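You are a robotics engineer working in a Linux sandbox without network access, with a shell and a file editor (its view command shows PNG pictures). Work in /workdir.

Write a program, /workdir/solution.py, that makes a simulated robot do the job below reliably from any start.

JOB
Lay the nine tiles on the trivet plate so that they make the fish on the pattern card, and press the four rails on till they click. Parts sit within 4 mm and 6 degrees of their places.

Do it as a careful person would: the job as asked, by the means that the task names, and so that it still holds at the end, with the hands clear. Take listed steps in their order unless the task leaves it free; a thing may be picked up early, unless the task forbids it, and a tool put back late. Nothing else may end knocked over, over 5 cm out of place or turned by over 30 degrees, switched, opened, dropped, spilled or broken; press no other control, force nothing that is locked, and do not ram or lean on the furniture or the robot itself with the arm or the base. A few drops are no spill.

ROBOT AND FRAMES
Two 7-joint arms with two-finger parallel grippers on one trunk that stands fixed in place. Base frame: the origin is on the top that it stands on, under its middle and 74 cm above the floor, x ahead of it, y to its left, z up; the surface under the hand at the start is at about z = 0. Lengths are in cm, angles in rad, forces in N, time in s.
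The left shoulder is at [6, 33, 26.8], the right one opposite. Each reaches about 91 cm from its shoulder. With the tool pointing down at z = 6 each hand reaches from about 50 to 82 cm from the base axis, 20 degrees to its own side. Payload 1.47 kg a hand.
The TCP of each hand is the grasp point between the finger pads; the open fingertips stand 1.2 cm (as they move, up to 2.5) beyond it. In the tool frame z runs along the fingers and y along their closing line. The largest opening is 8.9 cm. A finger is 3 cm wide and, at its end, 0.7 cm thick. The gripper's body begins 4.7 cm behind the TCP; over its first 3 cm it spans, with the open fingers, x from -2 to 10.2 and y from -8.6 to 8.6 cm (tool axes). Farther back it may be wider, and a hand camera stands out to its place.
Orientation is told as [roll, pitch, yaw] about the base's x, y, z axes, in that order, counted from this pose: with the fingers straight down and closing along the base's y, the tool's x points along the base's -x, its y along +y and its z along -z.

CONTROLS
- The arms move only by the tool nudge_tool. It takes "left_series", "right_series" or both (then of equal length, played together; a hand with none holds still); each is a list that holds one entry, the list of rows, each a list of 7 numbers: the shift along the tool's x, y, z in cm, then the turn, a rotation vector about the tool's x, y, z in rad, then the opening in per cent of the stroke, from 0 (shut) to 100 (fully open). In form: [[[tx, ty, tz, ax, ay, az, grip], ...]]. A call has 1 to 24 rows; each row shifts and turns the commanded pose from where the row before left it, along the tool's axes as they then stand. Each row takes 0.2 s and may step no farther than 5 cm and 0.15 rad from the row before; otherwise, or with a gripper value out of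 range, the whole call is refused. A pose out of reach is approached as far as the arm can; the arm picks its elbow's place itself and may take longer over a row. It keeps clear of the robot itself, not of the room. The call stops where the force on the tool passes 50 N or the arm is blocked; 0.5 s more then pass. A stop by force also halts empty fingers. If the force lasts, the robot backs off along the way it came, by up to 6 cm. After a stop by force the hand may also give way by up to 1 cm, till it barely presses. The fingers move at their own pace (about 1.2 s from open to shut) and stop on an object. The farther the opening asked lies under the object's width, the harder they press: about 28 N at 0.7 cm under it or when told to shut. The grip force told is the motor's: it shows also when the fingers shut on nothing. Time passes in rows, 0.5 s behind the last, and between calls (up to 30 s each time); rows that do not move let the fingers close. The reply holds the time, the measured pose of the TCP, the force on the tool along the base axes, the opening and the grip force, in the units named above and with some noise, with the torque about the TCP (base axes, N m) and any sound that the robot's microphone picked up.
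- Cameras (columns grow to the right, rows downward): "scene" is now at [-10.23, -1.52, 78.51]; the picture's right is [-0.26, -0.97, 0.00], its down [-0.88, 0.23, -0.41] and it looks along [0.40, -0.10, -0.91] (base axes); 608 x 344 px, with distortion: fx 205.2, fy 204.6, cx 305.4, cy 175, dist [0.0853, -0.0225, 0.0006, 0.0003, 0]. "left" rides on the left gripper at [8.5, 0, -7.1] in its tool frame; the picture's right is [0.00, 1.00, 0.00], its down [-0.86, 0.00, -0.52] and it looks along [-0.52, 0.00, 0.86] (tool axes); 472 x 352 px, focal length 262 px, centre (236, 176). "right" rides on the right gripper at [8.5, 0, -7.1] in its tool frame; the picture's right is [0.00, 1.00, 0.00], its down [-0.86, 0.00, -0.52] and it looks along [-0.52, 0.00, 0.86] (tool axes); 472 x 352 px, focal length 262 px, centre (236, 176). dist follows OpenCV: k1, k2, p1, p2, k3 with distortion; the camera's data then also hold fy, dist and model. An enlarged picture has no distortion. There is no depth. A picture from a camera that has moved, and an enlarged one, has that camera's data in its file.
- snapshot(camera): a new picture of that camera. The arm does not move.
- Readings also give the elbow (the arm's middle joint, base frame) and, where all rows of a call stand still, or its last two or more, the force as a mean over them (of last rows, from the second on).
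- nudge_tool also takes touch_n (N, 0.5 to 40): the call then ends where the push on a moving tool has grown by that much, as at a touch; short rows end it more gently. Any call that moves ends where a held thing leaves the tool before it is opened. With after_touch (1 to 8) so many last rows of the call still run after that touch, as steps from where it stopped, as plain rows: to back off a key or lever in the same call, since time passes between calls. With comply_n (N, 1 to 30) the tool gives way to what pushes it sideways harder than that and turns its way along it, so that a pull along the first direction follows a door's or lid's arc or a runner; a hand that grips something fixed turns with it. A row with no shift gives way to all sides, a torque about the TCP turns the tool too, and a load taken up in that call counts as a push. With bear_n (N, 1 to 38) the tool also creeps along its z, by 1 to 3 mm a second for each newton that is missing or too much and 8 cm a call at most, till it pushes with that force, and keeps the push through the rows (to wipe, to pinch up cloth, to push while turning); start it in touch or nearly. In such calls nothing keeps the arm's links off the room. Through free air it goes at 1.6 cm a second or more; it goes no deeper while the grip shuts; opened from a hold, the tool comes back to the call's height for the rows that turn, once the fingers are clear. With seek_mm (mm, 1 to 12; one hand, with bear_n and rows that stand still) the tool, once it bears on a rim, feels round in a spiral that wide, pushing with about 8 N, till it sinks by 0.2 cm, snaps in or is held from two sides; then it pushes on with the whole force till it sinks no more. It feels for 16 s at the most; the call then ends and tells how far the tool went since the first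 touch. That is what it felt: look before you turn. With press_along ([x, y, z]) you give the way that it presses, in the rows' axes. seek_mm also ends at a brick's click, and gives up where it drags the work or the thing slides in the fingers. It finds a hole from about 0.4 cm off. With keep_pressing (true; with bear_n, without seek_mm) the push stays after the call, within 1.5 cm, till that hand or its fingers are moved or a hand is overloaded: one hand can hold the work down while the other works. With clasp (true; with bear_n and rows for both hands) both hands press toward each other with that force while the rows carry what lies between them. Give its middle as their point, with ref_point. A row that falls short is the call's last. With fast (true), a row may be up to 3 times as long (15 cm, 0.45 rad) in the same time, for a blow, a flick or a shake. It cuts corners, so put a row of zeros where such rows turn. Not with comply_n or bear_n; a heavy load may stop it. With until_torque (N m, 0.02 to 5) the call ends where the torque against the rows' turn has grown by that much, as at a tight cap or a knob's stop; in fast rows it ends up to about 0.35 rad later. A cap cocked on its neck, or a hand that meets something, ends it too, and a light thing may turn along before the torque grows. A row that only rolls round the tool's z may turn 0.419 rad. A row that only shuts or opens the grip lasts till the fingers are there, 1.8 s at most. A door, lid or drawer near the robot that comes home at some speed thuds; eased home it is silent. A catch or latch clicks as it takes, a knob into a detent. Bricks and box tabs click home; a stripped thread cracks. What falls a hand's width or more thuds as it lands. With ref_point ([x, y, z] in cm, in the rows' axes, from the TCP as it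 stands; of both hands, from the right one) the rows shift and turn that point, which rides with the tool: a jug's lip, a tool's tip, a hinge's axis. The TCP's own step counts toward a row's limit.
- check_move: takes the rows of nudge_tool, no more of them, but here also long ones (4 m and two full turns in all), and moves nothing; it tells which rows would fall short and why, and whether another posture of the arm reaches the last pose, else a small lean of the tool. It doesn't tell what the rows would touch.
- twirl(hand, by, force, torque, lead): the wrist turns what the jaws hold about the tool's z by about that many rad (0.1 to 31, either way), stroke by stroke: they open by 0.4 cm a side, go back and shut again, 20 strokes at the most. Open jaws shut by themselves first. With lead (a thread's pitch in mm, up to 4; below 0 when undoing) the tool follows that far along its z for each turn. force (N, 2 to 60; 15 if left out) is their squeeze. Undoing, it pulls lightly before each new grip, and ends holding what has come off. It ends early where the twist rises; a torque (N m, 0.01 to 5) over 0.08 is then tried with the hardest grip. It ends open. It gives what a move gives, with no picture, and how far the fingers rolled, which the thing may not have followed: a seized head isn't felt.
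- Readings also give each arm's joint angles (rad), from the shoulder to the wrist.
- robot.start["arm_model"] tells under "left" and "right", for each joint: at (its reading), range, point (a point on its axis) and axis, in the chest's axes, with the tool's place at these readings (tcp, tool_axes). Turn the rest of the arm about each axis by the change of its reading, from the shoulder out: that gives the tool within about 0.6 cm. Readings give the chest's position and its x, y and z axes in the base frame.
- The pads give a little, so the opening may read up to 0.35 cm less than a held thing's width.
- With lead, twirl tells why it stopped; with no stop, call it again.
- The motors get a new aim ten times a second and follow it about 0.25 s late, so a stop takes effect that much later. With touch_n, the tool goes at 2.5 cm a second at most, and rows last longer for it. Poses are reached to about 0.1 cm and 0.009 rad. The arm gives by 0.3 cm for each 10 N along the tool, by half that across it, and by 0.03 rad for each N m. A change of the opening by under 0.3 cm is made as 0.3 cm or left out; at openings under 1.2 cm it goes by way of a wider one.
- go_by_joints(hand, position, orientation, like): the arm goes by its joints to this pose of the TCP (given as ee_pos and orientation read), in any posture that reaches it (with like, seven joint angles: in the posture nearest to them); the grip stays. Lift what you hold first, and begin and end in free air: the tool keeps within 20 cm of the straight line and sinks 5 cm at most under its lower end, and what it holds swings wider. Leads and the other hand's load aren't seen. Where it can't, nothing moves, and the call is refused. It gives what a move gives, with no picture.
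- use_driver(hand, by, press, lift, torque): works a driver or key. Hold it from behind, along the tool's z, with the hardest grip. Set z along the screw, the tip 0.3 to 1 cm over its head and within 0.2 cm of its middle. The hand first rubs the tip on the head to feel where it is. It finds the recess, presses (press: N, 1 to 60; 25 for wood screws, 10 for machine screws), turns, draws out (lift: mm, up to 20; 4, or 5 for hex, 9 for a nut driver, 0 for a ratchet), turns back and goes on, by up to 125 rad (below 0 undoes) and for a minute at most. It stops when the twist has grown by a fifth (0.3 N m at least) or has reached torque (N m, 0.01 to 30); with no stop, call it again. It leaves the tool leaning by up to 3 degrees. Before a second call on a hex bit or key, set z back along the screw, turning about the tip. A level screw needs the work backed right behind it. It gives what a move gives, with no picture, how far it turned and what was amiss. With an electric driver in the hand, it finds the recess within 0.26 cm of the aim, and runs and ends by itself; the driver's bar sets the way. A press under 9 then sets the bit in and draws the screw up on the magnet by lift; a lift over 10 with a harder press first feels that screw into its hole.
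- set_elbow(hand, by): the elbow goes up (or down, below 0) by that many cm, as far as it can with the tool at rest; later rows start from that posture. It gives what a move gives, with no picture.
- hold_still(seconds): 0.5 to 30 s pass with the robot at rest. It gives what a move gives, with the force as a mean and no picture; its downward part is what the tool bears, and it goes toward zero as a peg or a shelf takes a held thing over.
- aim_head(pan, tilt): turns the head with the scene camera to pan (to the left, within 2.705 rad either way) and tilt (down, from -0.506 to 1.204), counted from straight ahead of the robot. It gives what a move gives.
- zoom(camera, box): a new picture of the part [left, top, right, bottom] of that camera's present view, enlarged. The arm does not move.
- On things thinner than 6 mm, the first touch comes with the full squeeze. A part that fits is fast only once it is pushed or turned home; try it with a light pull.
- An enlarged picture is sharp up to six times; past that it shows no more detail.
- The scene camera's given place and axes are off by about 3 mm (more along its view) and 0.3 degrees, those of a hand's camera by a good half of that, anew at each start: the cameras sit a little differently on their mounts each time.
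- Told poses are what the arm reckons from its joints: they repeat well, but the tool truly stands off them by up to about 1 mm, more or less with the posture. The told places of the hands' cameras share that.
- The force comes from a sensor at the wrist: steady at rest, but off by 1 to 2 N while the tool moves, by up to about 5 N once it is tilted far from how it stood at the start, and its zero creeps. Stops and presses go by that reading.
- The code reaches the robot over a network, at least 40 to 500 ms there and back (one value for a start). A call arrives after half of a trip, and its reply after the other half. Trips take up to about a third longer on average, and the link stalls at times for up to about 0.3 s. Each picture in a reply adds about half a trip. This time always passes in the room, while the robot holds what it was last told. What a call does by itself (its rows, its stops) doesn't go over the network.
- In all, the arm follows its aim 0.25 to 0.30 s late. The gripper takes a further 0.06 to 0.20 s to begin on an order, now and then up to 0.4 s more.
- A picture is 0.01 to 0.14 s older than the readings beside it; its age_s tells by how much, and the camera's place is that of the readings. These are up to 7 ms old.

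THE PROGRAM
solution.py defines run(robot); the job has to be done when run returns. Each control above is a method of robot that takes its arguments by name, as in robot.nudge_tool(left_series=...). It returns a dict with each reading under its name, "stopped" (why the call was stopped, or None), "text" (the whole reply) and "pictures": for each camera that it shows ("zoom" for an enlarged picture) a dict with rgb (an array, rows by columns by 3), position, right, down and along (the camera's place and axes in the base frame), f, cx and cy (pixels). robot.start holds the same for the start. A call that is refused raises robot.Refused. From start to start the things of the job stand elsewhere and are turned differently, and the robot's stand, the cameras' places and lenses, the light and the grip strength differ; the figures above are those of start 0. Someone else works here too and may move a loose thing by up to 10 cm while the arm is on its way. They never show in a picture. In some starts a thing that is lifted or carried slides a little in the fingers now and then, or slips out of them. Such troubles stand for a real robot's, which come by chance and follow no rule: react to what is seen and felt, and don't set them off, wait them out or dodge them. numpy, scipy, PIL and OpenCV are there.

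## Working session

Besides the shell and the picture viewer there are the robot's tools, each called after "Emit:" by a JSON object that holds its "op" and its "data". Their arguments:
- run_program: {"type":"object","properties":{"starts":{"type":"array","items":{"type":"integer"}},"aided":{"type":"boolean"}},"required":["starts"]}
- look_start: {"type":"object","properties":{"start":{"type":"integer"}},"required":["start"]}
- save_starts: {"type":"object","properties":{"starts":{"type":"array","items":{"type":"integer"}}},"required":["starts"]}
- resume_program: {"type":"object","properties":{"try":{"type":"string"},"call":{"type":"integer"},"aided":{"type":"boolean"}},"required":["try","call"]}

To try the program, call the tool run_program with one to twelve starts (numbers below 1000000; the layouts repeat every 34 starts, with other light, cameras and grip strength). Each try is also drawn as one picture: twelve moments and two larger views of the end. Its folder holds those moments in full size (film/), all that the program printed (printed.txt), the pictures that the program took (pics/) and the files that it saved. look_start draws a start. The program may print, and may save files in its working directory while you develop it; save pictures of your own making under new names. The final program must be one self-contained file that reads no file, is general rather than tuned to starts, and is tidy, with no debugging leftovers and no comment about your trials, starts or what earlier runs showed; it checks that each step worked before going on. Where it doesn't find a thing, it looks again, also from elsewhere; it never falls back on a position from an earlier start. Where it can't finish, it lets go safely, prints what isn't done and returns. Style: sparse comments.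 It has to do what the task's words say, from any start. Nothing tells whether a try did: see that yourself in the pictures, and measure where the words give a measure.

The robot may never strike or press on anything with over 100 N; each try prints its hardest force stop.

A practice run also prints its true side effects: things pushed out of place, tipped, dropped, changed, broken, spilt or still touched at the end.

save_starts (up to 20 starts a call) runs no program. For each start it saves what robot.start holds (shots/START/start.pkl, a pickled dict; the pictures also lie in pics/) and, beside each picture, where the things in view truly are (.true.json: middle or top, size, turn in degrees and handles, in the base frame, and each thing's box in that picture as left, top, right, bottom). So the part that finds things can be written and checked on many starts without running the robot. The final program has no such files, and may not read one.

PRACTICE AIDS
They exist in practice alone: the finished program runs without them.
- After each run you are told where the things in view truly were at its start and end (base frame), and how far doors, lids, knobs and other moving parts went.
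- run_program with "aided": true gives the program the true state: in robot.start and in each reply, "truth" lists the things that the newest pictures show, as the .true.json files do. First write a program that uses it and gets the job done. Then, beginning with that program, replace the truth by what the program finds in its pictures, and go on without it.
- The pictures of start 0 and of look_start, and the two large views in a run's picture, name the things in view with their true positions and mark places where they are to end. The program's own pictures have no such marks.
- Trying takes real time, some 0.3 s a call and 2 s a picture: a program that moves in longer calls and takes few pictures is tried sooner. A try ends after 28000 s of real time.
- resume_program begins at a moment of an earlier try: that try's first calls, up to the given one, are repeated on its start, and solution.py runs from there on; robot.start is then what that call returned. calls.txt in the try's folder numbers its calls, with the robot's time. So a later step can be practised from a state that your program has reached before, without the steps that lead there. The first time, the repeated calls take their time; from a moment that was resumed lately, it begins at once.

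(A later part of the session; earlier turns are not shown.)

```bash
cd /workdir && sed -n 1000,1420p solution.py
```

```text
        low, reached = arm.inverse(q, at - drop * UP, axes, 8)
        room = np.min([self.room.clearance(hand, state, opening, self.room.rest) for state in (q, low)], axis=(0, 1))
        cost = np.maximum(arm.strain(q), arm.strain(low)) + 0.1 * np.abs(q - self.room.joints[hand]).sum(1)
        cost[(room < margin) | ~reached | (drop > 0) & (np.minimum(low - arm.low, arm.high - low).min(1) < 0.1)] = np.inf
        return cost.min(), q[cost.argmin()]

    def settle(self, hand, p, R):
        """Goes to a pose, anew where the joints came to rest too far off."""
        for _ in range(3):
            at, axes = self.pose(hand)
            if np.linalg.norm((at - p)[:2]) + 4 * abs(Rotation.from_matrix(axes @ R.T).as_rotvec()[2]) < 0.085:
                return
            self.glide(hand, [(p, R)], 2.0)

    def bear(self, hand, force, rows=(), way=-UP):
        """Pushes with a force, at rest and then through the rows."""
        rest = [[0, 0, 0, 0, 0, 0, self.grip[hand]]] * 3
        return self.nudge(hand, rest + list(rows), bear_n=force, press_along=(way @ self.pose(hand)[1]).tolist())

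    def feel(self, hand, by):
        """Moves slowly; tells whether it met something."""
        return self.shift(hand, by, 0.13, touch_n=4) is not None

    def look(self, hand):
        picture = self.call("snapshot", camera=hand)["pictures"][hand]
        return View(picture, self.pose(hand), self.opening(hand), self.mount[hand])

    def aim(self, pan, tilt):
        self.call("aim_head", pan=float(np.clip(pan, -2.7, 2.7)), tilt=float(np.clip(tilt, 0, 1.2)))
        self.head = self.call("snapshot", camera="scene")["pictures"]["scene"]

    def zoom(self, points):
        """An enlarged picture from the head that holds the points."""
        head = self.head
        local = (points - head["position"]) @ np.array([head["right"], head["down"], head["along"]]).T
        lens = np.array([[head["f"], 0, head["cx"]], [0, head.get("fy", head["f"]), head["cy"]], [0, 0, 1]])
        rays = at_height(np.clip(local[:, :2] / np.maximum(local[:, 2:], 1), -1.6, 1.6), 1)
        pixels = cv2.projectPoints(rays, np.zeros(3), np.zeros(3), lens, np.array(head.get("dist", [0] * 5), float))[0][:, 0]
        size = np.array(np.shape(head["rgb"])[1::-1])
        low = np.clip(pixels.min(0), 0, size - 30)
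        box = np.r_[low, np.clip(pixels.max(0), low + 30, size)]
        return View(self.call("zoom", camera="scene", box=box.astype(int).tolist())["pictures"]["zoom"])


CARRY_GAP, HOVER = 3.1, 6.0
SHALLOW, DEEP = 0.7, 0.9

Grip = namedtuple("Grip", "offset axes")
Take = namedtuple("Take", "hand grip posture margin cost")
Plan = namedtuple("Plan", "cost margin hand grip hover goal spin bend")


class Part:
    """A tile (told by its cell) or a rail (0 short, 1 long), with the middle and the axes of its top face."""

    def __init__(self, centre, axes, tile=None, rail=None, on_edge=False):
        self.centre, self.axes, self.tile, self.rail, self.on_edge = centre, axes, tile, rail, on_edge
        self.turns = np.arange(4) * np.pi / 2 if rail is None else np.array([0, np.pi])
        self.seat, self.clicked, self.face_down = None, False, False

    @property
    def name(self):
        return f"tile {self.tile + 1}" if self.rail is None else ("a short rail", "a long rail")[self.rail]

    @property
    def pose(self):
        return flat_pose(self.centre, self.axes)

    @property
    def thickness(self):
        return RAIL_WIDTH if self.on_edge else THICKNESS

    @property
    def width(self):
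        return TILE_SIDE if self.rail is None else THICKNESS if self.on_edge else RAIL_WIDTH

    @property
    def half(self):
        return np.array([TILE_SIDE / 2 if self.rail is None else RAIL_HALF[self.rail], self.width / 2])

    def lay(self, pose, top):
        self.centre, self.axes = np.r_[pose[:2], top], turn3(pose[2])

    def lies_on(self, level):
        slack = 0.3 if self.rail is None else 0.45
        return abs(self.centre[2] - self.thickness - level) < slack and self.axes[2, 2] > np.cos(0.065)

    def distance(self, points):
        """Distance to the part and to all that is under it."""
        local = (points - self.centre) @ self.axes
        return box_distance(np.concatenate([np.abs(local[..., :2]) - self.half, local[..., 2:]], -1))

    def tool(self, grip):
        return self.centre + self.axes @ grip.offset, self.axes @ grip.axes

    def rim(self):
        """Points round the part, in its own frame."""
        t = np.linspace(0, 1, 12, endpoint=False)[:, None, None]
        return at_height(((SQUARE + t * (np.roll(SQUARE, 1, 0) - SQUARE)) * self.half).reshape(-1, 2), 0)

    def grip(self, depth, turn, pitch=0.0, shift=0.0):
        R = tool_axes(turn, pitch)
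        return Grip([shift, 0, 1.5 * abs(np.sin(pitch)) - depth] - tip_length(self.width) * R[:, 2], R)

    def any_grips(self):
        """Tool poses in the part's frame, also leaning and off the middle."""
        shifts = (0,) if self.rail is None else (0, -3.5, 3.5, -5.5, 5.5)
        return [self.grip(DEEP, *way) for way in itertools.product(self.turns, (0, -0.25, 0.25, -0.5, 0.5), shifts)]


def tool_for(grip, pose, top):
    """The tool's pose that holds a part level at a planar pose; takes one pose or many."""
    turn = Rotation.from_rotvec(pose[..., 2:] * UP).as_matrix()
    return at_height(pose[..., :2], top) + turn @ grip.offset, turn @ grip.axes


def fingertips(p, R, opening, tip):
    """Points on the ends of the two fingers."""
    across = np.linspace(-FINGER_HALF, FINGER_HALF, 7)
    return p + [(x, s * (opening / 2 + y), tip) for x in across for s in (-1, 1) for y in (0, 0.6)] @ R.T


def carry_way(start, goal, spin, bend):
    t = np.linspace(0, 1, 20)[:, None]
    line = goal[:2] - start[:2]
    across = turn2(np.pi / 2) @ line / (np.linalg.norm(line) + 1e-6)
    turn = spin + wrap(goal[2] - start[2] - spin)
    return np.c_[start[:2] + t * line + bend * np.sin(np.pi * t) * across, start[2] + turn * np.clip(1.5 * t - 0.3, 0, 1)]


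class Planner:
    """Chooses hand, grip and way for carrying a part low over the table, by playing the arm's motion through."""

    def __init__(self, room):
        self.room = room
        self.missed = []

    def margins(self, hand, q, opening):
        room, body = self.room.clearance(hand, q, opening, self.room.rest)
        return np.minimum(room, body - 0.5)

    def doubt(self, hand, p, R):
        """Cost of a grip that is like one that failed before."""
        return sum(3 * (abs(R[:, 1] @ axes[:, 1]) > 0.9) + 3 * (hand == used and R[:, 0] @ axes[:, 0] > 0.9)
                   for used, at, axes in self.missed if np.linalg.norm(p - at) < 1.5)

    def takes(self, part, grips, distance):
        """Ways to take the part where it lies; `distance` tells what is near it."""
        found = []
        for hand, grip in itertools.product(HANDS, grips):
            p, R = part.tool(grip)
            tips = fingertips(p, R, part.width + 1.1, tip_length(part.width))
            arm = self.room.arms[hand]
            q = arm.postures(p, R) if tips[:, 2].min() > 0.1 and R[2, 2] < -0.7 else []
            if not len(q):
                continue
            room = distance(tips).min()
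            margin = np.minimum(self.margins(hand, q, part.width + 1.1), 1.4 + 7 * room)
            extra = (6 * max(0.5 - room, 0) + 3 * np.arccos(-grip.axes[2, 2]) + 0.3 * np.abs(grip.offset[0])
                     + 4 * (tips - part.centre).dot(part.axes[:, 2]).min() + 4 * DEEP + self.doubt(hand, p, R))
            cost = arm.strain(q) + 2 * np.maximum(3 - margin, 0)
            found += [Take(hand, grip, q[i], margin[i], extra) for i in np.argsort(cost)[:4] if margin[i] > -0.3]
        return found

    def plans(self, part, takes, goals, top, bends=(0,)):
        """Plans for bringing the part to any of the goals, best first."""
        found = []
        for hand, arm in self.room.arms.items():
            options = [(take, goal, spin, bend) for take in takes if take.hand == hand for goal in goals for bend in bends
                       for spin in wrap(goal[2] - part.pose[2]) + np.array([0, -2, 2]) * np.pi if abs(spin) < 4.8]
            if not options:
                continue
            ways = np.array([carry_way(part.pose, *option[1:]) for option in options])
            ways = np.concatenate([ways, ways[:, -1:]], 1)
            tops = np.r_[np.full(ways.shape[1] - 1, CARRY_GAP + part.thickness), top]
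            p, R = map(np.array, zip(*(tool_for(option[0].grip, way, tops) for option, way in zip(options, ways))))
            q = np.array([option[0].posture for option in options])
            at, axes = arm.forward(q)[:2]
            hover, good = arm.inverse(q, at + HOVER * UP, axes, 8)
            track = [hover]
            for k in range(ways.shape[1]):
                q, reached = arm.inverse(q, p[:, k], R[:, k], 4)
                good &= reached & (np.minimum(q - arm.low, arm.high - q).min(1) > 0.1)
                track.append(q)
            track = np.stack(track, 1)
            for i in np.flatnonzero(good):
                (_, grip, _, margin, extra), goal, spin, bend = options[i]
                load = np.array([placed(pose, part.rim()) for pose in ways[i, 1:]]) + (CARRY_GAP + 0.6) * UP
                margin = min(margin, self.margins(hand, track[i], part.width + 1.1).min(),
                             self.room.fixed_distance(load).min() + 1.0)
                cost = (extra + arm.strain(track[i]).max() + 2 * max(3.5 - margin, 0)
                        + 0.1 * np.abs(np.diff(track[i], axis=0)).sum() + 0.03 * abs(bend))
                found.append(Plan(cost, margin, hand, grip, hover[i], goal, spin, bend))
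        return sorted(found, key=lambda plan: plan.cost)

    def routes(self, part, takes, goals, top):
        """As plans, on curved ways too where the straight ones are tight."""
        found = self.plans(part, takes, goals, top)
        if not found or found[0].margin < min(2.5, max(take.margin for take in takes) - 0.3):
            found += self.plans(part, takes, goals, top, (-16, -8, 8, 16))
        return sorted((plan for plan in found if plan.margin > -0.3), key=lambda plan: plan.cost)

    def drag(self, part, way):
        """A plan for drawing a part along with the shut fingers set on its top, or None."""
        found = []
        for hand, yaw, pitch in itertools.product(HANDS, np.arange(8) * np.pi / 4, (0, -0.3, 0.3, -0.55, 0.55)):
            arm, R = self.room.arms[hand], tool_axes(yaw, pitch)
            offset = -R @ (-1.5 * np.sign(R[2, 0]) * (pitch != 0), 0, tip_length(0))
            q = arm.postures(part.centre + offset, R)
            if not len(q):
                continue
            hover, above = arm.inverse(q, part.centre + offset + HOVER * UP, R, 8)
            end, along = arm.inverse(q, part.centre + offset + np.r_[way, 0], R, 8)
            margin = np.min([self.margins(hand, posture, 0) for posture in (hover, q, end)], axis=0)
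            cost = arm.strain(q) + 2 * np.maximum(3 - margin, 0) + 3 * abs(pitch) + self.doubt(hand, part.centre + offset, R)
            found += [Plan(cost[i], margin[i], hand, Grip(part.axes.T @ offset, part.axes.T @ R), hover[i], way, 0, 0)
                      for i in np.flatnonzero(above & along & (margin > 0))]
        return min(found, key=lambda plan: plan.cost, default=None)


LAY_PITCH, STRAY_LIMIT = 5.04, 0.25
ON_PINS, DROPPED = 0.88, 0.4
TILE_ORDER = (4, 1, 3, 5, 7, 0, 2, 6, 8)
SEATS = [(0, np.array([-PIN_LINE, 0, np.pi / 2])), (0, np.array([PIN_LINE, 0, np.pi / 2])),
         (1, np.array([0, PIN_LINE, 0])), (1, np.array([0, -PIN_LINE, 0]))]
LOOKOUTS = [(8, 12), (8, -12), (20, -52), (0, -60), (45, -30), (35, 0), (45, 30), (20, 52), (0, 60), (55, 55), (70, 30),
            (70, -30), (55, -55)]
RAIL_TOPS = (THICKNESS, 1.9, 2.6, 3.3, 4.0)


def box_corners(centre, axes, low, high):
    return centre + np.array(list(itertools.product(*zip(low, high)))) @ axes.T


def cell_of(part):
    return np.r_[LAY_PITCH * CELLS[part.tile], 0]


class Bench:
    """Knows where the things lie, and looks for them."""

    def __init__(self, rig):
        self.rig, self.room = rig, rig.room
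        self.parts, self.plate, self.plate_known = [], None, False
        self.finder, self.planner = None, Planner(rig.room)
        self.working = set(HANDS)
        self.calibrated = set()
        self.table = [np.zeros(2)] + [arm.base for arm in self.room.arms.values()]
        self.leads = []
        self.charted = True

    def lift_hands(self):
        rows = {}
        for hand in HANDS:
            p, R = self.rig.pose(hand)
            rows[hand + "_series"] = [[[*map(float, R.T @ UP * max(46 - p[2], 0) / 10), 0, 0, 0, 100]] * 10]
        self.rig.call("nudge_tool", **rows)

    def read_card(self):
        rig = self.rig
        if self.room.card is None:
            self.lift_hands()
        for pan in (0, 0.5, -0.5):
            rig.aim(pan, 0.85)
            sighting = find_card(rig.zoom(box_corners(np.zeros(3), turn3(pan), (40, -40, 0), (80, 40, 25))))
            if sighting is None:
                continue
            self.room.place_card(sighting[0])
            self.use(None)
            middle = card_point(sighting[0], 0, 0) - rig.head["position"]
            rig.aim(np.arctan2(middle[1], middle[0]), np.arctan2(-middle[2], np.linalg.norm(middle[:2])))
            view = rig.zoom(card_point(sighting[0], *(12 * SQUARE).T))
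            sighting = find_card(view)
            pattern = sighting and read_pattern(view, sighting[1])
            if pattern is not None:
                self.room.place_card(sighting[0])
                self.finder = TileFinder(pattern)
                self.table += list(placed(sighting[0], np.array([(s * CARD_HALF, CARD_FOOT, 0) for s in (-1, 1)]))[:, :2])
                return
        raise Setback("the pattern card was not made out")

    def rise(self, hand):
        p, R = self.rig.pose(hand)
        if p[2] < 8:
            self.rig.glide(hand, [(np.r_[p[:2], 9], R)])

    def use(self, hand):
        """Sends every arm but this one to rest."""
        for other in sorted(self.working - {hand}, key=lambda h: -self.rig.pose(h)[0][2]):
            self.rise(other)
            self.rig.travel(other, self.room.rest[other])
            self.working.discard(other)
        if hand:
            self.working.add(hand)
            self.rise(hand)

    def reach(self, poses, margin, opening, hands=HANDS, drop=0.0):
        """Brings a hand to one of the poses, the one at work if that is about as easy. Gives that hand, or None."""
        options = []
        for hand in hands:
            cost, q = self.rig.best_posture(hand, poses, margin, opening, drop)
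            options.append((cost + 2.5 * (hand not in self.working) + (hand not in self.calibrated), hand, q))
        cost, hand, q = min(options, default=(np.inf, None, None))
        if cost < np.inf:
            self.use(hand)
            self.rig.set_opening(hand, opening)
            self.rig.travel(hand, q)
            return hand

    def tile(self, index):
        return next((part for part in self.parts if part.tile == index), None)

    def rail_on(self, seat):
        return next((part for part in self.laid() if np.allclose(part.seat[:2], seat[:2])), None)

    def laid(self):
        return [part for part in self.parts if part.seat is not None]

    def loose(self):
        return [part for part in self.parts if part.seat is None]

    def missing(self):
        return len(self.parts) < 13 or not self.plate_known

    def over_plate(self, part):
        return self.plate_distance(placed(part.pose, part.rim())).min() < 0

    def alone(self, part):
        return self.distance(placed(part.pose, part.rim()) + 0.5 * UP, part).min() > 0.3

    def seats(self, part):
        """Where a loose part is to go, in the plate's frame; a rail that is to be turned over keeps away from the tab."""
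        if part.rail is None:
            return [cell_of(part)]
        empty = [seat for kind, seat in SEATS if kind == part.rail and self.rail_on(seat) is None]
        seat = empty[-1] if part.face_down else empty[0]
        return [seat, seat + [0, 0, np.pi]]

    def forget(self, part, lead):
        self.parts.remove(part)
        self.leads.append(np.array(lead[:2]))

    def plate_distance(self, points):
        local = (points - at_height(self.plate[:2], 0)) @ turn3(self.plate[2])
        plate = box_distance(np.abs(local) - [PLATE_HALF, PLATE_HALF, PLATE_TOP])
        tab = box_distance(np.abs(local - [0, PLATE_HALF, 0]) - [2.1, 3.6, PLATE_TOP])
        pins = box_distance(np.abs(local[:, None] - at_height(PINS, 0)) - [0.3, 0.3, LAID_TOP]).min(1)
        return np.minimum.reduce([plate, tab, pins])

    def distance(self, points, but=None):
        """Distance to the plate, its pins and the parts."""
        return np.minimum.reduce([self.plate_distance(points)] + [part.distance(points) for part in self.parts if part is not but])

    def off_table(self, places):
        """How far places lie outside the stretch of table that things were seen standing on."""
        hull = ConvexHull(np.vstack([self.table, placed(self.plate, at_height(PLATE_HALF * SQUARE, 0))[:, :2]])).equations
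        return (places[..., :2] @ hull[:, :2].T + hull[:, 2]).max(-1)

    def move_plate(self, pose):
        for part in self.laid():
            part.lay(compose(pose, relative(self.plate, part.pose)), part.centre[2])
        self.plate = pose

    def lose_plate(self):
        self.plate_known = False
        self.leads.append(self.plate[:2])
        raise Setback("the plate is not where it was seen")

    def enter(self, part):
        if self.room.card_distance(part.centre) > 0:
            self.parts.append(part)
            self.table.append(part.centre[:2])
            if self.plate_known and self.adopt(part):
                self.charted = False

    def adopt(self, part):
        """Counts a part as laid if it lies at its place or near enough to be slid there."""
        pose = relative(self.plate, part.pose)
        if part.rail is None:
            off = pose - cell_of(part)
            if np.abs(off[:2]).max() < 1.2 and abs(off[2]) < 0.3 and part.lies_on(PLATE_TOP):
                part.seat = cell_of(part)
        elif not part.on_edge and part.centre[2] < LAID_TOP + DROPPED and part.axes[2, 2] > np.cos(0.075):
            for kind, seat in SEATS:
                if (kind == part.rail and np.linalg.norm(pose[:2] - seat[:2]) < 0.6 and abs(np.sin(pose[2] - seat[2])) < 0.05
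                        and self.rail_on(seat) is None):
                    part.seat = seat
        if part.seat is not None:
            part.lay(part.pose, LAID_TOP)
        return part.seat is not None

    def strange_rails(self, view, kind, tops, but=None):
        """Rails of a kind in a view that are not among the known ones."""
        known = [part for part in self.parts if part.rail is not None and part is not but]

        def strange(centre, axes):
            pixel = view.project(centre)
            return not any(abs(axes[:, 0] @ part.axes[:, 0]) > 0.98 and (np.abs(
                (view.on_level(pixel, part.centre[2]) - part.centre) @ part.axes[:, :2]) < (2.5, 1.3)).all() for part in known)

        for top in tops:
            found = [Part(centre, axes, rail=seen) for seen, centre, axes in find_rails(view, top) if strange(centre, axes)]
            known += found
            if any(part.rail == kind for part in found):
                return [part for part in found if part.rail == kind]
        standing = find_rails_on_edge(view, kind) if view.tool and view.position[2] < 35 else []
        return [Part(centre, axes, rail=kind, on_edge=True) for centre, axes in standing if strange(centre, axes)]

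    def find_tile(self, view, index, place, reach):
        """A tile near a place, as (centre, axes), or None; lying flat on the table or the plate wins a near tie."""
        known = self.tile(index)
        hints = [(known.centre + rise * UP, known.axes) for rise in (0, 0.8)] if known else []
        found = self.finder.search(view, index, place, reach, hints)
        if found is None:
            return None
        centre, axes, match = found
        fits = [(centre, axes, match - 0.015 if centre[2] > THICKNESS else 0)]
        for top in (THICKNESS, LAID_TOP):
            flat = Part(view.on_level(view.project(centre), top), turn3(flat_pose(centre, axes)[2]), tile=index)
            if top == THICKNESS:
                possible = not self.plate_known or self.plate_distance(placed(flat.pose, flat.rim())).min() > -0.45
```

```bash
cd /workdir && sed -n 1420,1830p solution.py
```

```text
                possible = not self.plate_known or self.plate_distance(placed(flat.pose, flat.rim())).min() > -0.45
            else:
                possible = self.plate_known and self.plate_distance(flat.centre[None] * [1, 1, 0])[0] < 1
            if possible:
                fits.append(self.finder.fit(view, index, flat.centre, flat.axes, LEVEL))
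        return max(fits, key=lambda fit: fit[2])[:2]

    def locate_plate(self, view):
        """Finds the plate by a tile that lies on it, or else by its outline."""
        sighting = None
        for part in [part for part in self.laid() if part.rail is None][:3]:
            found = None if sighting else self.finder.search(view, part.tile, part.centre[:2], 12)
            if found:
                spot, axes = view.on_level(view.project(found[0]), LAID_TOP), turn3(flat_pose(*found[:2])[2])
                fit = self.fit(view, part, spot, axes, LEVEL)
                sighting = fit and (compose(flat_pose(*fit), relative(part.pose, self.plate)), True)
        sighting = sighting or find_plate(view)
        if sighting and self.room.card_distance(np.r_[sighting[0][:2], 0]) > 0:
            self.move_plate(sighting[0])
            self.plate_known, self.charted = sighting[1], not self.laid()

    def note(self, view, lead=None):
        """Enters the missing things that a view shows; near a lead it looks harder."""
        if not self.plate_known:
            self.locate_plate(view)
        if any(self.tile(index) is None for index in range(9)):
            for index, centre, axes, _ in self.finder.all(view):
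                if self.tile(index) is None:
                    part = Part(centre, axes, tile=index)
                    if self.plate_known and not self.alone(part):
                        part.centre, part.axes = self.find_tile(view, index, centre[:2], 3) or (centre, axes)
                    self.enter(part)
        for index in range(9) if lead is not None else ():
            found = self.tile(index) is None and self.find_tile(view, index, lead, 12)
            if found:
                self.enter(Part(*found, tile=index))
        for kind in (0, 1):
            wanted = 2 - sum(part.rail == kind for part in self.parts)
            for part in self.strange_rails(view, kind, RAIL_TOPS if view.tool else RAIL_TOPS[:1])[:wanted] if wanted else []:
                self.enter(part)

    def peer(self, place, height):
        """A hand camera's view down on a place, or None."""
        options = []
        for hand, lean in itertools.product(HANDS, (0, 10)):
            base = self.room.arms[hand].base
            azimuth = np.arctan2(*(place - base)[::-1])
            eye = base + unit(azimuth) * np.clip(np.linalg.norm(place - base) + lean, 26, 66)
            turned = tool_axes(azimuth + np.arange(4) * np.pi / 2, CAMERA_TILT)
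            cost = np.linalg.norm(eye - place) + 0.05 * np.linalg.norm(place - base) - 4 * (hand in self.working)
            options.append((cost, hand, [(np.r_[eye, height] - R @ CAMERA_AT, R) for R in turned]))
        for _, hand, poses in sorted(options, key=lambda option: option[0]):
            with contextlib.suppress(Setback):
                if self.reach(poses, 3.0, STROKE, [hand]):
                    return self.rig.look(hand)

    def peer_round(self, places, height, close=False):
        for place in places:
            place = np.array(place[:2], float)
            view = self.missing() and self.peer(place, height)
            if view:
                self.note(view, place if close else None)

    def survey(self):
        """Looks where things went missing, then from the head, then all round, till everything is known."""
        self.peer_round(self.leads[-3:], 30, True)
        if self.missing():
            self.use(None)
            self.rig.aim(0, 1.15)
        for x, y in itertools.product((42, 8, 70), (0, -40, 40)):
            if self.missing():
                self.note(self.rig.zoom(box_corners(np.array([x, y, 0]), np.eye(3), (-27, -27, 0), (27, 27, 0))))
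        if self.plate is not None and not self.plate_known:
            self.peer_round([self.plate], 36)
        self.peer_round([lead + 7 * unit(a) for lead in self.leads[-2:] for a in (0, 2.1, 4.2)], 25, True)
        self.peer_round(LOOKOUTS, 42)
        if not self.missing():
            self.leads = []

    def view_plate(self, quarters, hands):
        """A hand with its view of the whole plate, turned by any of so many quarter turns; or None."""
        yaws = self.plate[2] + np.array(quarters) * np.pi / 2
        for height in (17, 23):
            hand = self.reach([(np.r_[self.plate[:2] - 3 * unit(a), height], tool_axes(a)) for a in yaws], 2.5, STROKE, hands)
            if hand:
                return self.rig.look(hand)

    def calibrate(self, hand):
        """Finds how the hand's camera sits, from views of the plate with the hand turned all ways."""
        views, poses = [], []
        for quarter in range(4):
            view = self.view_plate([quarter], [hand])
            pose = view and fit_plate(view, self.plate, 1.3)[0]
            if view and shows_plate(view, pose):
                views.append(view)
                poses.append(pose)
                self.move_plate(pose)
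        if views:
            self.rig.mount[hand], pose = fit_mount(views, poses)
            self.move_plate(pose)
        elif not self.laid():
            self.lose_plate()
        self.calibrated.add(hand)

    def fit(self, view, part, centre, axes, free, least=0.82):
        """Fits a part; gives its centre and axes, or None."""
        if part.rail is None:
            fits = [self.finder.fit(view, part.tile, centre, axes, free, (blur, 0.0)) for blur in (0.2, 0.1)]
            centre, axes, match = max(fits, key=lambda fit: fit[2])
        else:
            fitter = fit_rail_on_edge if part.on_edge else fit_rail
            centre, axes, match = fitter(view, part.rail, centre, axes, [k for k in free if k != 3])
        return (centre, axes) if match > (least if part.rail is None else 0.45) else None

    def ground(self, view, part):
        """A rail on edge shows its height poorly: takes the lowest place along the line of sight where it can stand."""
        pixel = view.project(part.centre)
        foot = np.linspace(-1, 1, 41)[:, None] * part.half[0] * part.axes[:, 0] - RAIL_WIDTH * part.axes[:, 2]
        for top in np.arange(RAIL_WIDTH, 5, 0.1):
            part.centre = view.on_level(pixel, top)
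            if min(self.distance(part.centre + foot, part).min(), (part.centre + foot)[:, 2].min()) > -0.15:
                return

    def measure_rail(self, view, part, centre, axes):
        """Fits a rail from a guess, level where it lies flat on the table or the plate. Tells whether it is there."""
        fit = self.fit(view, part, centre, axes, ANYHOW)
        if not fit:
            return False
        part.centre, part.axes = fit
        if part.on_edge:
            self.ground(view, part)
        for level in (0, PLATE_TOP):
            if part.lies_on(level) or self.alone(part) and part.centre[2] < part.thickness + 1:
                top = level + part.thickness
                part.lay(flat_pose(view.on_level(view.project(part.centre), top), part.axes), top)
                part.centre, part.axes = self.fit(view, part, part.centre, part.axes, LEVEL) or (part.centre, part.axes)
                break
        return True

    def refind(self, view, part):
        """Measures a part anew; forgets it if it isn't there."""
        if part.rail is None:
            found = (self.find_tile(view, part.tile, part.centre[:2], 1.5) or self.find_tile(view, part.tile, part.centre[:2], 11)
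                     or self.fit(view, part, part.centre, part.axes, LEVEL, 0.75))
            if found:
                part.centre, part.axes = found
                return True
        else:
            others = self.strange_rails(view, part.rail, RAIL_TOPS, part)
            unmoved = Part(part.centre, part.axes, rail=part.rail, on_edge=part.on_edge)
            for other in sorted(others, key=lambda o: np.linalg.norm(o.centre - part.centre)) + [unmoved]:
                part.on_edge = other.on_edge
                end_for_end = turn3(np.pi * (other.axes[:, 0] @ part.axes[:, 0] < 0))
                if self.measure_rail(view, part, other.centre, other.axes @ end_for_end):
                    return True
        self.forget(part, part.centre)
        return False

    def sight_plate(self, view, whole):
        """Measures the plate by its edges and by the parts that lie on it; the edges lead if the view holds it whole."""
        fits = [(part, self.fit(view, part, part.centre, part.axes, LEVEL)) for part in self.laid()]
        fits = [(part, *fit) for part, fit in fits if fit]
        marks, pixels = np.zeros((0, 3)), np.zeros((0, 2))
        for part, centre, axes in fits:
            spots = at_height(1.8 * SQUARE if part.rail is None else [(s * RAIL_HOLES[part.rail], 0) for s in (-1, 1)], 0)
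            spots = spots[view.sees(centre + spots @ axes.T)]
            marks = np.vstack([marks, placed(relative(self.plate, part.pose), spots) + LAID_TOP * UP])
            pixels = np.vstack([pixels, view.project(centre + spots @ axes.T)])
        pose, support = fit_plate(view, self.plate)
        if support.min() < (25 if whole else 10) or not whole and len(fits) > 1:
            if not fits and count_pins(view, self.plate) < 2:
                self.lose_plate()
            shifts = [centre[:2] - part.centre[:2] for part, centre, _ in fits] or [np.zeros(2)]
            pose = self.plate + np.r_[np.median(shifts, axis=0), 0]
        pose = register(view, pose, marks, pixels, *((1.0, 0.5) if whole else (0.25, 0.1)))
        self.move_plate(pose)

    def chart(self):
        """Measures where the laid parts lie on the plate; those that are off their places count as loose again."""
        view = self.view_plate(range(4), self.calibrated) or self.view_plate(range(4), HANDS)
        if view is None:
            raise Setback("there is no room to look at the plate")
        self.sight_plate(view, True)
        for part in self.laid():
            if part.rail is None:
                measure = all(other.distance(part.centre - UP) > 3.5 for other in self.loose() if self.over_plate(other))
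            else:
                fit = self.fit(view, part, part.centre, part.axes, LEVEL)
                part.centre, part.axes = fit or (part.centre, part.axes)
                askew = not fit or abs(np.sin(relative(self.plate, part.pose)[2] - part.seat[2])) > 0.028
                measure = askew if part.face_down else not part.clicked and shows_bare(view, self.plate, part.seat)
            if measure:
                part.seat = None
                if self.refind(view, part):
                    self.adopt(part)
        self.charted = True

    def stray(self, tile):
        """How far a laid tile lies from the middle of its ninth of the frame, along the base's axes."""
        rails = [part.centre[:2] for part in self.laid() if part.rail is not None]
        middle = np.mean(rails, axis=0) if len(rails) == 4 else self.plate[:2]
        return tile.centre[:2] - middle - turn2(self.plate[2]) @ (PITCH * CELLS[tile.tile])

    def excess(self, tile, outward):
        """How far a laid tile stands out of its cell on one side."""
        corners = placed(relative(self.plate, tile.pose), at_height(TILE_SIDE / 2 * SQUARE, 0))[:, :2]
        return ((corners - tile.seat[:2]) @ outward).max() - TILE_SIDE / 2

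    def beside(self, seat):
        """The laid tiles that border on the seat of a tile or rail, as (excess, tile, direction), the worst first."""
        found = []
        for tile in (part for part in self.laid() if part.rail is None):
            if np.abs(seat[:2]).max() == PIN_LINE:
                outward = seat[:2] / PIN_LINE
                borders = tile.seat[:2] @ outward > 0
            else:
                outward = np.round((seat[:2] - tile.seat[:2]) / LAY_PITCH)
                borders = np.abs(outward).sum() == 1
            if borders:
                found.append((self.excess(tile, outward), tile, outward))
        return sorted(found, key=lambda entry: -entry[0])


class Job:
    def __init__(self, robot):
        self.rig = Rig(robot)
        self.bench = Bench(self.rig)
        self.held = None
        self.trail = []
        self.brought = None
        self.tries = Counter()

    def takes(self, part, grips, stand_in=None):
        return self.bench.planner.takes(stand_in or part, grips, lambda points: self.bench.distance(points, part))

    def laying_grips(self, part, goal):
        """Upright grips, as deep as the fingers' room at the goal allows."""
        grips = []
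        for turn in part.turns:
            deep = part.grip(DEEP, turn)
            tips = fingertips(*tool_for(deep, goal, LAID_TOP), part.width + 0.6, tip_length(part.width))
            roomy = part.rail is None and self.bench.distance(tips, part).min() > 0.2
            grips.append(deep if roomy else part.grip(SHALLOW, turn))
        return grips

    def resting_places(self, part):
        """Free poses on the open table, the likeliest first."""
        bench = self.bench
        yaws = part.pose[2] + np.arange(1 if part.rail is None else 4) * np.pi / 4
        poses = np.array(list(itertools.product(range(18, 62, 3), range(-48, 49, 3), yaws)))
        poses = poses[bench.off_table(poses) < 0]
        rims = np.array([placed(pose, part.rim()) for pose in poses])
        free = bench.distance(rims.reshape(-1, 3) + 0.5 * UP, part).reshape(len(poses), -1).min(1) - 3 * part.on_edge
        room = np.minimum(bench.room.fixed_distance(rims).min(1), 18)
        cost = 0.05 * np.linalg.norm(poses[:, :2] - part.centre[:2], axis=1) - room - np.minimum(free, 4)
        chosen = []
        for i in np.argsort(cost):
            if free[i] > 2.0 and all(np.linalg.norm(poses[i, :2] - c[:2]) > 8 for c in chosen):
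                chosen.append(poses[i])
        return chosen[:12]

    def staging_plan(self, part, goals, least):
        """A plan that brings the part to a place from where it is easier to lay, or None."""
        planner = self.bench.planner
        takes = self.takes(part, part.any_grips())
        takes = sorted(takes, key=lambda take: take.cost + 3 * max(2.5 - take.margin, 0))[:60]
        best = None
        for pose in self.resting_places(part) if takes else []:
            stand_in = Part(np.r_[pose[:2], THICKNESS], turn3(pose[2]), part.tile, part.rail)
            onward = planner.plans(stand_in, self.takes(part, self.laying_grips(stand_in, goals[0]), stand_in), goals, LAID_TOP)
            if not onward or onward[0].margin < least:
                continue
            there = planner.routes(part, takes, [pose + [0, 0, turn] for turn in part.turns], part.thickness)
            if there and there[0].margin > least:
                best, least = there[0], min(there[0].margin, onward[0].margin) + 0.3
                if least > min(2.0, max(take.margin for take in takes)):
                    break
        return best

    def choose_plan(self, part, goals):
        """A plan that leads to one of the goals, or to a better place where that is tight; or None."""
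        flat = part.lies_on(0) and not part.on_edge and not self.bench.over_plate(part)
        takes = self.takes(part, self.laying_grips(part, goals[0])) if flat else []
        plan = next(iter(self.bench.planner.routes(part, takes, goals, LAID_TOP) if takes else []), None)
        staging = None
        if plan is None or plan.margin < 1.5:
            staging = self.staging_plan(part, goals, -0.3 if plan is None else plan.margin + 0.4)
        elif plan.cost > 6:
            staging = self.staging_plan(part, goals, 1.5)
            staging = staging if staging and staging.cost < plan.cost - 2 else None
        return staging or plan

    def note_roll(self, part):
        """Tells whether this is the rail last brought to a seat. If it now lies flat outside, it has rolled onto its other face."""
        kind, seat, face_down = self.brought
        off = relative(self.bench.plate, part.pose) - seat
        same = kind == part.rail and np.linalg.norm(off[:2]) < 11.5 and abs(np.sin(off[2])) < 0.5
        if same:
            part.face_down = face_down != (off[:2] @ seat[:2] / PIN_LINE > 1.7 and not part.on_edge)
        return same

    def fetch(self, part):
        """Carries a part over its seat and gives that seat; or only to a better place, and gives None."""
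        bench = self.bench
        fallen = self.brought and self.note_roll(part)
        seats = bench.seats(part)
        goals = [compose(bench.plate, seat) for seat in seats]
        plan = self.choose_plan(part, goals)
        misses = sum(np.linalg.norm(at[:2] - part.centre[:2]) < 1.5 for _, at, _ in bench.planner.missed)
        if (plan is None or plan.margin < 0.7 or misses > 2) and self.drag(part):
            return None
        if plan is None:
            bench.forget(part, part.centre)
            raise Setback(f"no way was found to bring {part.name} to its place")
        if not self.take(part, plan):
            return None
        if fallen:
            self.brought = None
        self.carry(plan)
        seat = next((seat for seat, goal in zip(seats, goals) if goal is plan.goal), None)
        if seat is None:
            self.put_down(plan.goal)
        return seat

    def holds(self):
        part, hand, _ = self.held
        return abs(self.rig.opening(hand) - part.width + 0.1) < 0.45

    def check_hold(self):
        if not self.holds():
            raise Setback(f"{self.held[0].name} is not in the fingers")

    def approach(self, part, plan, opening):
        """Hovers over a part and measures it anew; False if it lies too far from where the plan has it."""
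        rig, bench, hand = self.rig, self.bench, plan.hand
        if hand not in bench.calibrated:
            bench.calibrate(hand)
        bench.use(hand)
        bench.planner.missed.append((hand, *part.tool(plan.grip)))
        rig.set_opening(hand, opening)
        rig.travel(hand, plan.hover)
        centre, axes, width = part.centre, part.axes, part.width
        if not bench.refind(rig.look(hand), part):
            raise Setback(f"{part.name} is not where it was seen")
        shift, turn = part.centre - centre, Rotation.from_matrix(part.axes @ axes.T).magnitude()
        near = np.linalg.norm(shift) < np.clip(plan.margin, 0.4, 1.8) and abs(shift[2]) < 0.3 and turn < 0.1
        if near or np.linalg.norm(shift[:2]) > 0.4:
            bench.planner.missed.pop()
        return not bench.adopt(part) and near and width == part.width

    def way_out(self, part):
        """The short straight shift that gives a part the most room, or None."""
        bench = self.bench
        ways = np.array([length * unit(a) for length in (0, 2, 3.5, 5.5) for a in np.arange(16) * np.pi / 8])
        rim = part.centre + part.rim() @ part.axes.T - 0.5 * UP
        rims = rim + at_height(np.linspace(0, ways, 5), 0)[:, :, None]
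        free = bench.distance(rims.reshape(-1, 3), part).reshape(rims.shape[:3]).min(-1)
        room = bench.room.fixed_distance(rims).min(-1)
        gain = np.minimum(room[-1], 8) + 3 * np.minimum(free[-1], 2) - 0.1 * np.linalg.norm(ways, axis=1)
        blocked = np.minimum(free, room).min(0) < min(free[0, 0], room[0, 0], 0.6) - 0.15
        gain[blocked | (bench.off_table(part.centre[:2] + ways) > max(bench.off_table(part.centre), 0) + 1.5)] = -np.inf
        return ways[gain.argmax()] if gain.max() > gain[0] + 0.7 else None

    def drag(self, part):
        """Draws a part that is hard to get round into the open, with the fingertips on its top. False if that is no use."""
        rig, bench = self.rig, self.bench
        way = None if part.on_edge else self.way_out(part)
        plan = way is not None and bench.planner.drag(part, way)
        if not plan:
            return False
        openings = [o for o in (5, 3.5, 2) if bench.planner.margins(plan.hand, plan.hover, o)[0] > min(plan.margin, 1)]
        if self.approach(part, plan, max(openings, default=0)):
            hand, (p, R) = plan.hand, part.tool(plan.grip)
            bench.planner.missed.append((hand, p, R))
            rig.set_opening(hand, 0)
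            rig.glide(hand, [(p + 1.2 * UP, R)])
            if rig.feel(hand, -1.8 * UP):
                rig.bear(hand, 7, rig.rows(hand, [(rig.pose(hand)[0] + np.r_[way, 0], R)], 0.3))
                part.centre = part.centre + np.r_[way, 0]
                bench.charted &= not bench.over_plate(part)
            rig.shift(hand, 3 * UP, 1.0)
        return True

    def take(self, part, plan):
        """Grips a part; False if it lies too far from where the plan has it."""
        rig, bench, hand, width = self.rig, self.bench, plan.hand, part.width
        if not self.approach(part, plan, width + 1.1):
            return False
        p, R = part.tool(plan.grip)
        bench.planner.missed.append((hand, p, R))
        if bench.distance(fingertips(p, R, width + 1.1, tip_length(width)), part).min() < 0.15:
            rig.set_opening(hand, width + 0.6)
        rig.glide(hand, [(p - 3 * R[:, 2], R), (p - 1.4 * R[:, 2], R)])
        rig.feel(hand, p - rig.pose(hand)[0])
        at, axes = rig.pose(hand)
        if at[2] > p[2] + 0.35:
            raise Setback(f"the fingers did not get down round {part.name}")
        self.held = part, hand, Grip(part.axes.T @ (at - part.centre), part.axes.T @ axes)
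        self.trail = [(at, axes)]
        rig.set_opening(hand, width - 0.8)
        self.check_hold()
        bench.planner.missed.pop()
        return True

    def carry(self, plan):
        part, hand, _ = self.held
        p, R = self.trail[0]
        way = carry_way(part.pose, plan.goal, plan.spin, plan.bend)
        tops = np.maximum(CARRY_GAP + part.thickness, part.centre[2] + 2.2 - 0.2 * np.arange(len(way)))
        tops[-1] = CARRY_GAP + part.thickness
        self.trail += [(p + 1.5 * UP, R), *zip(*tool_for(plan.grip, way, tops))]
```

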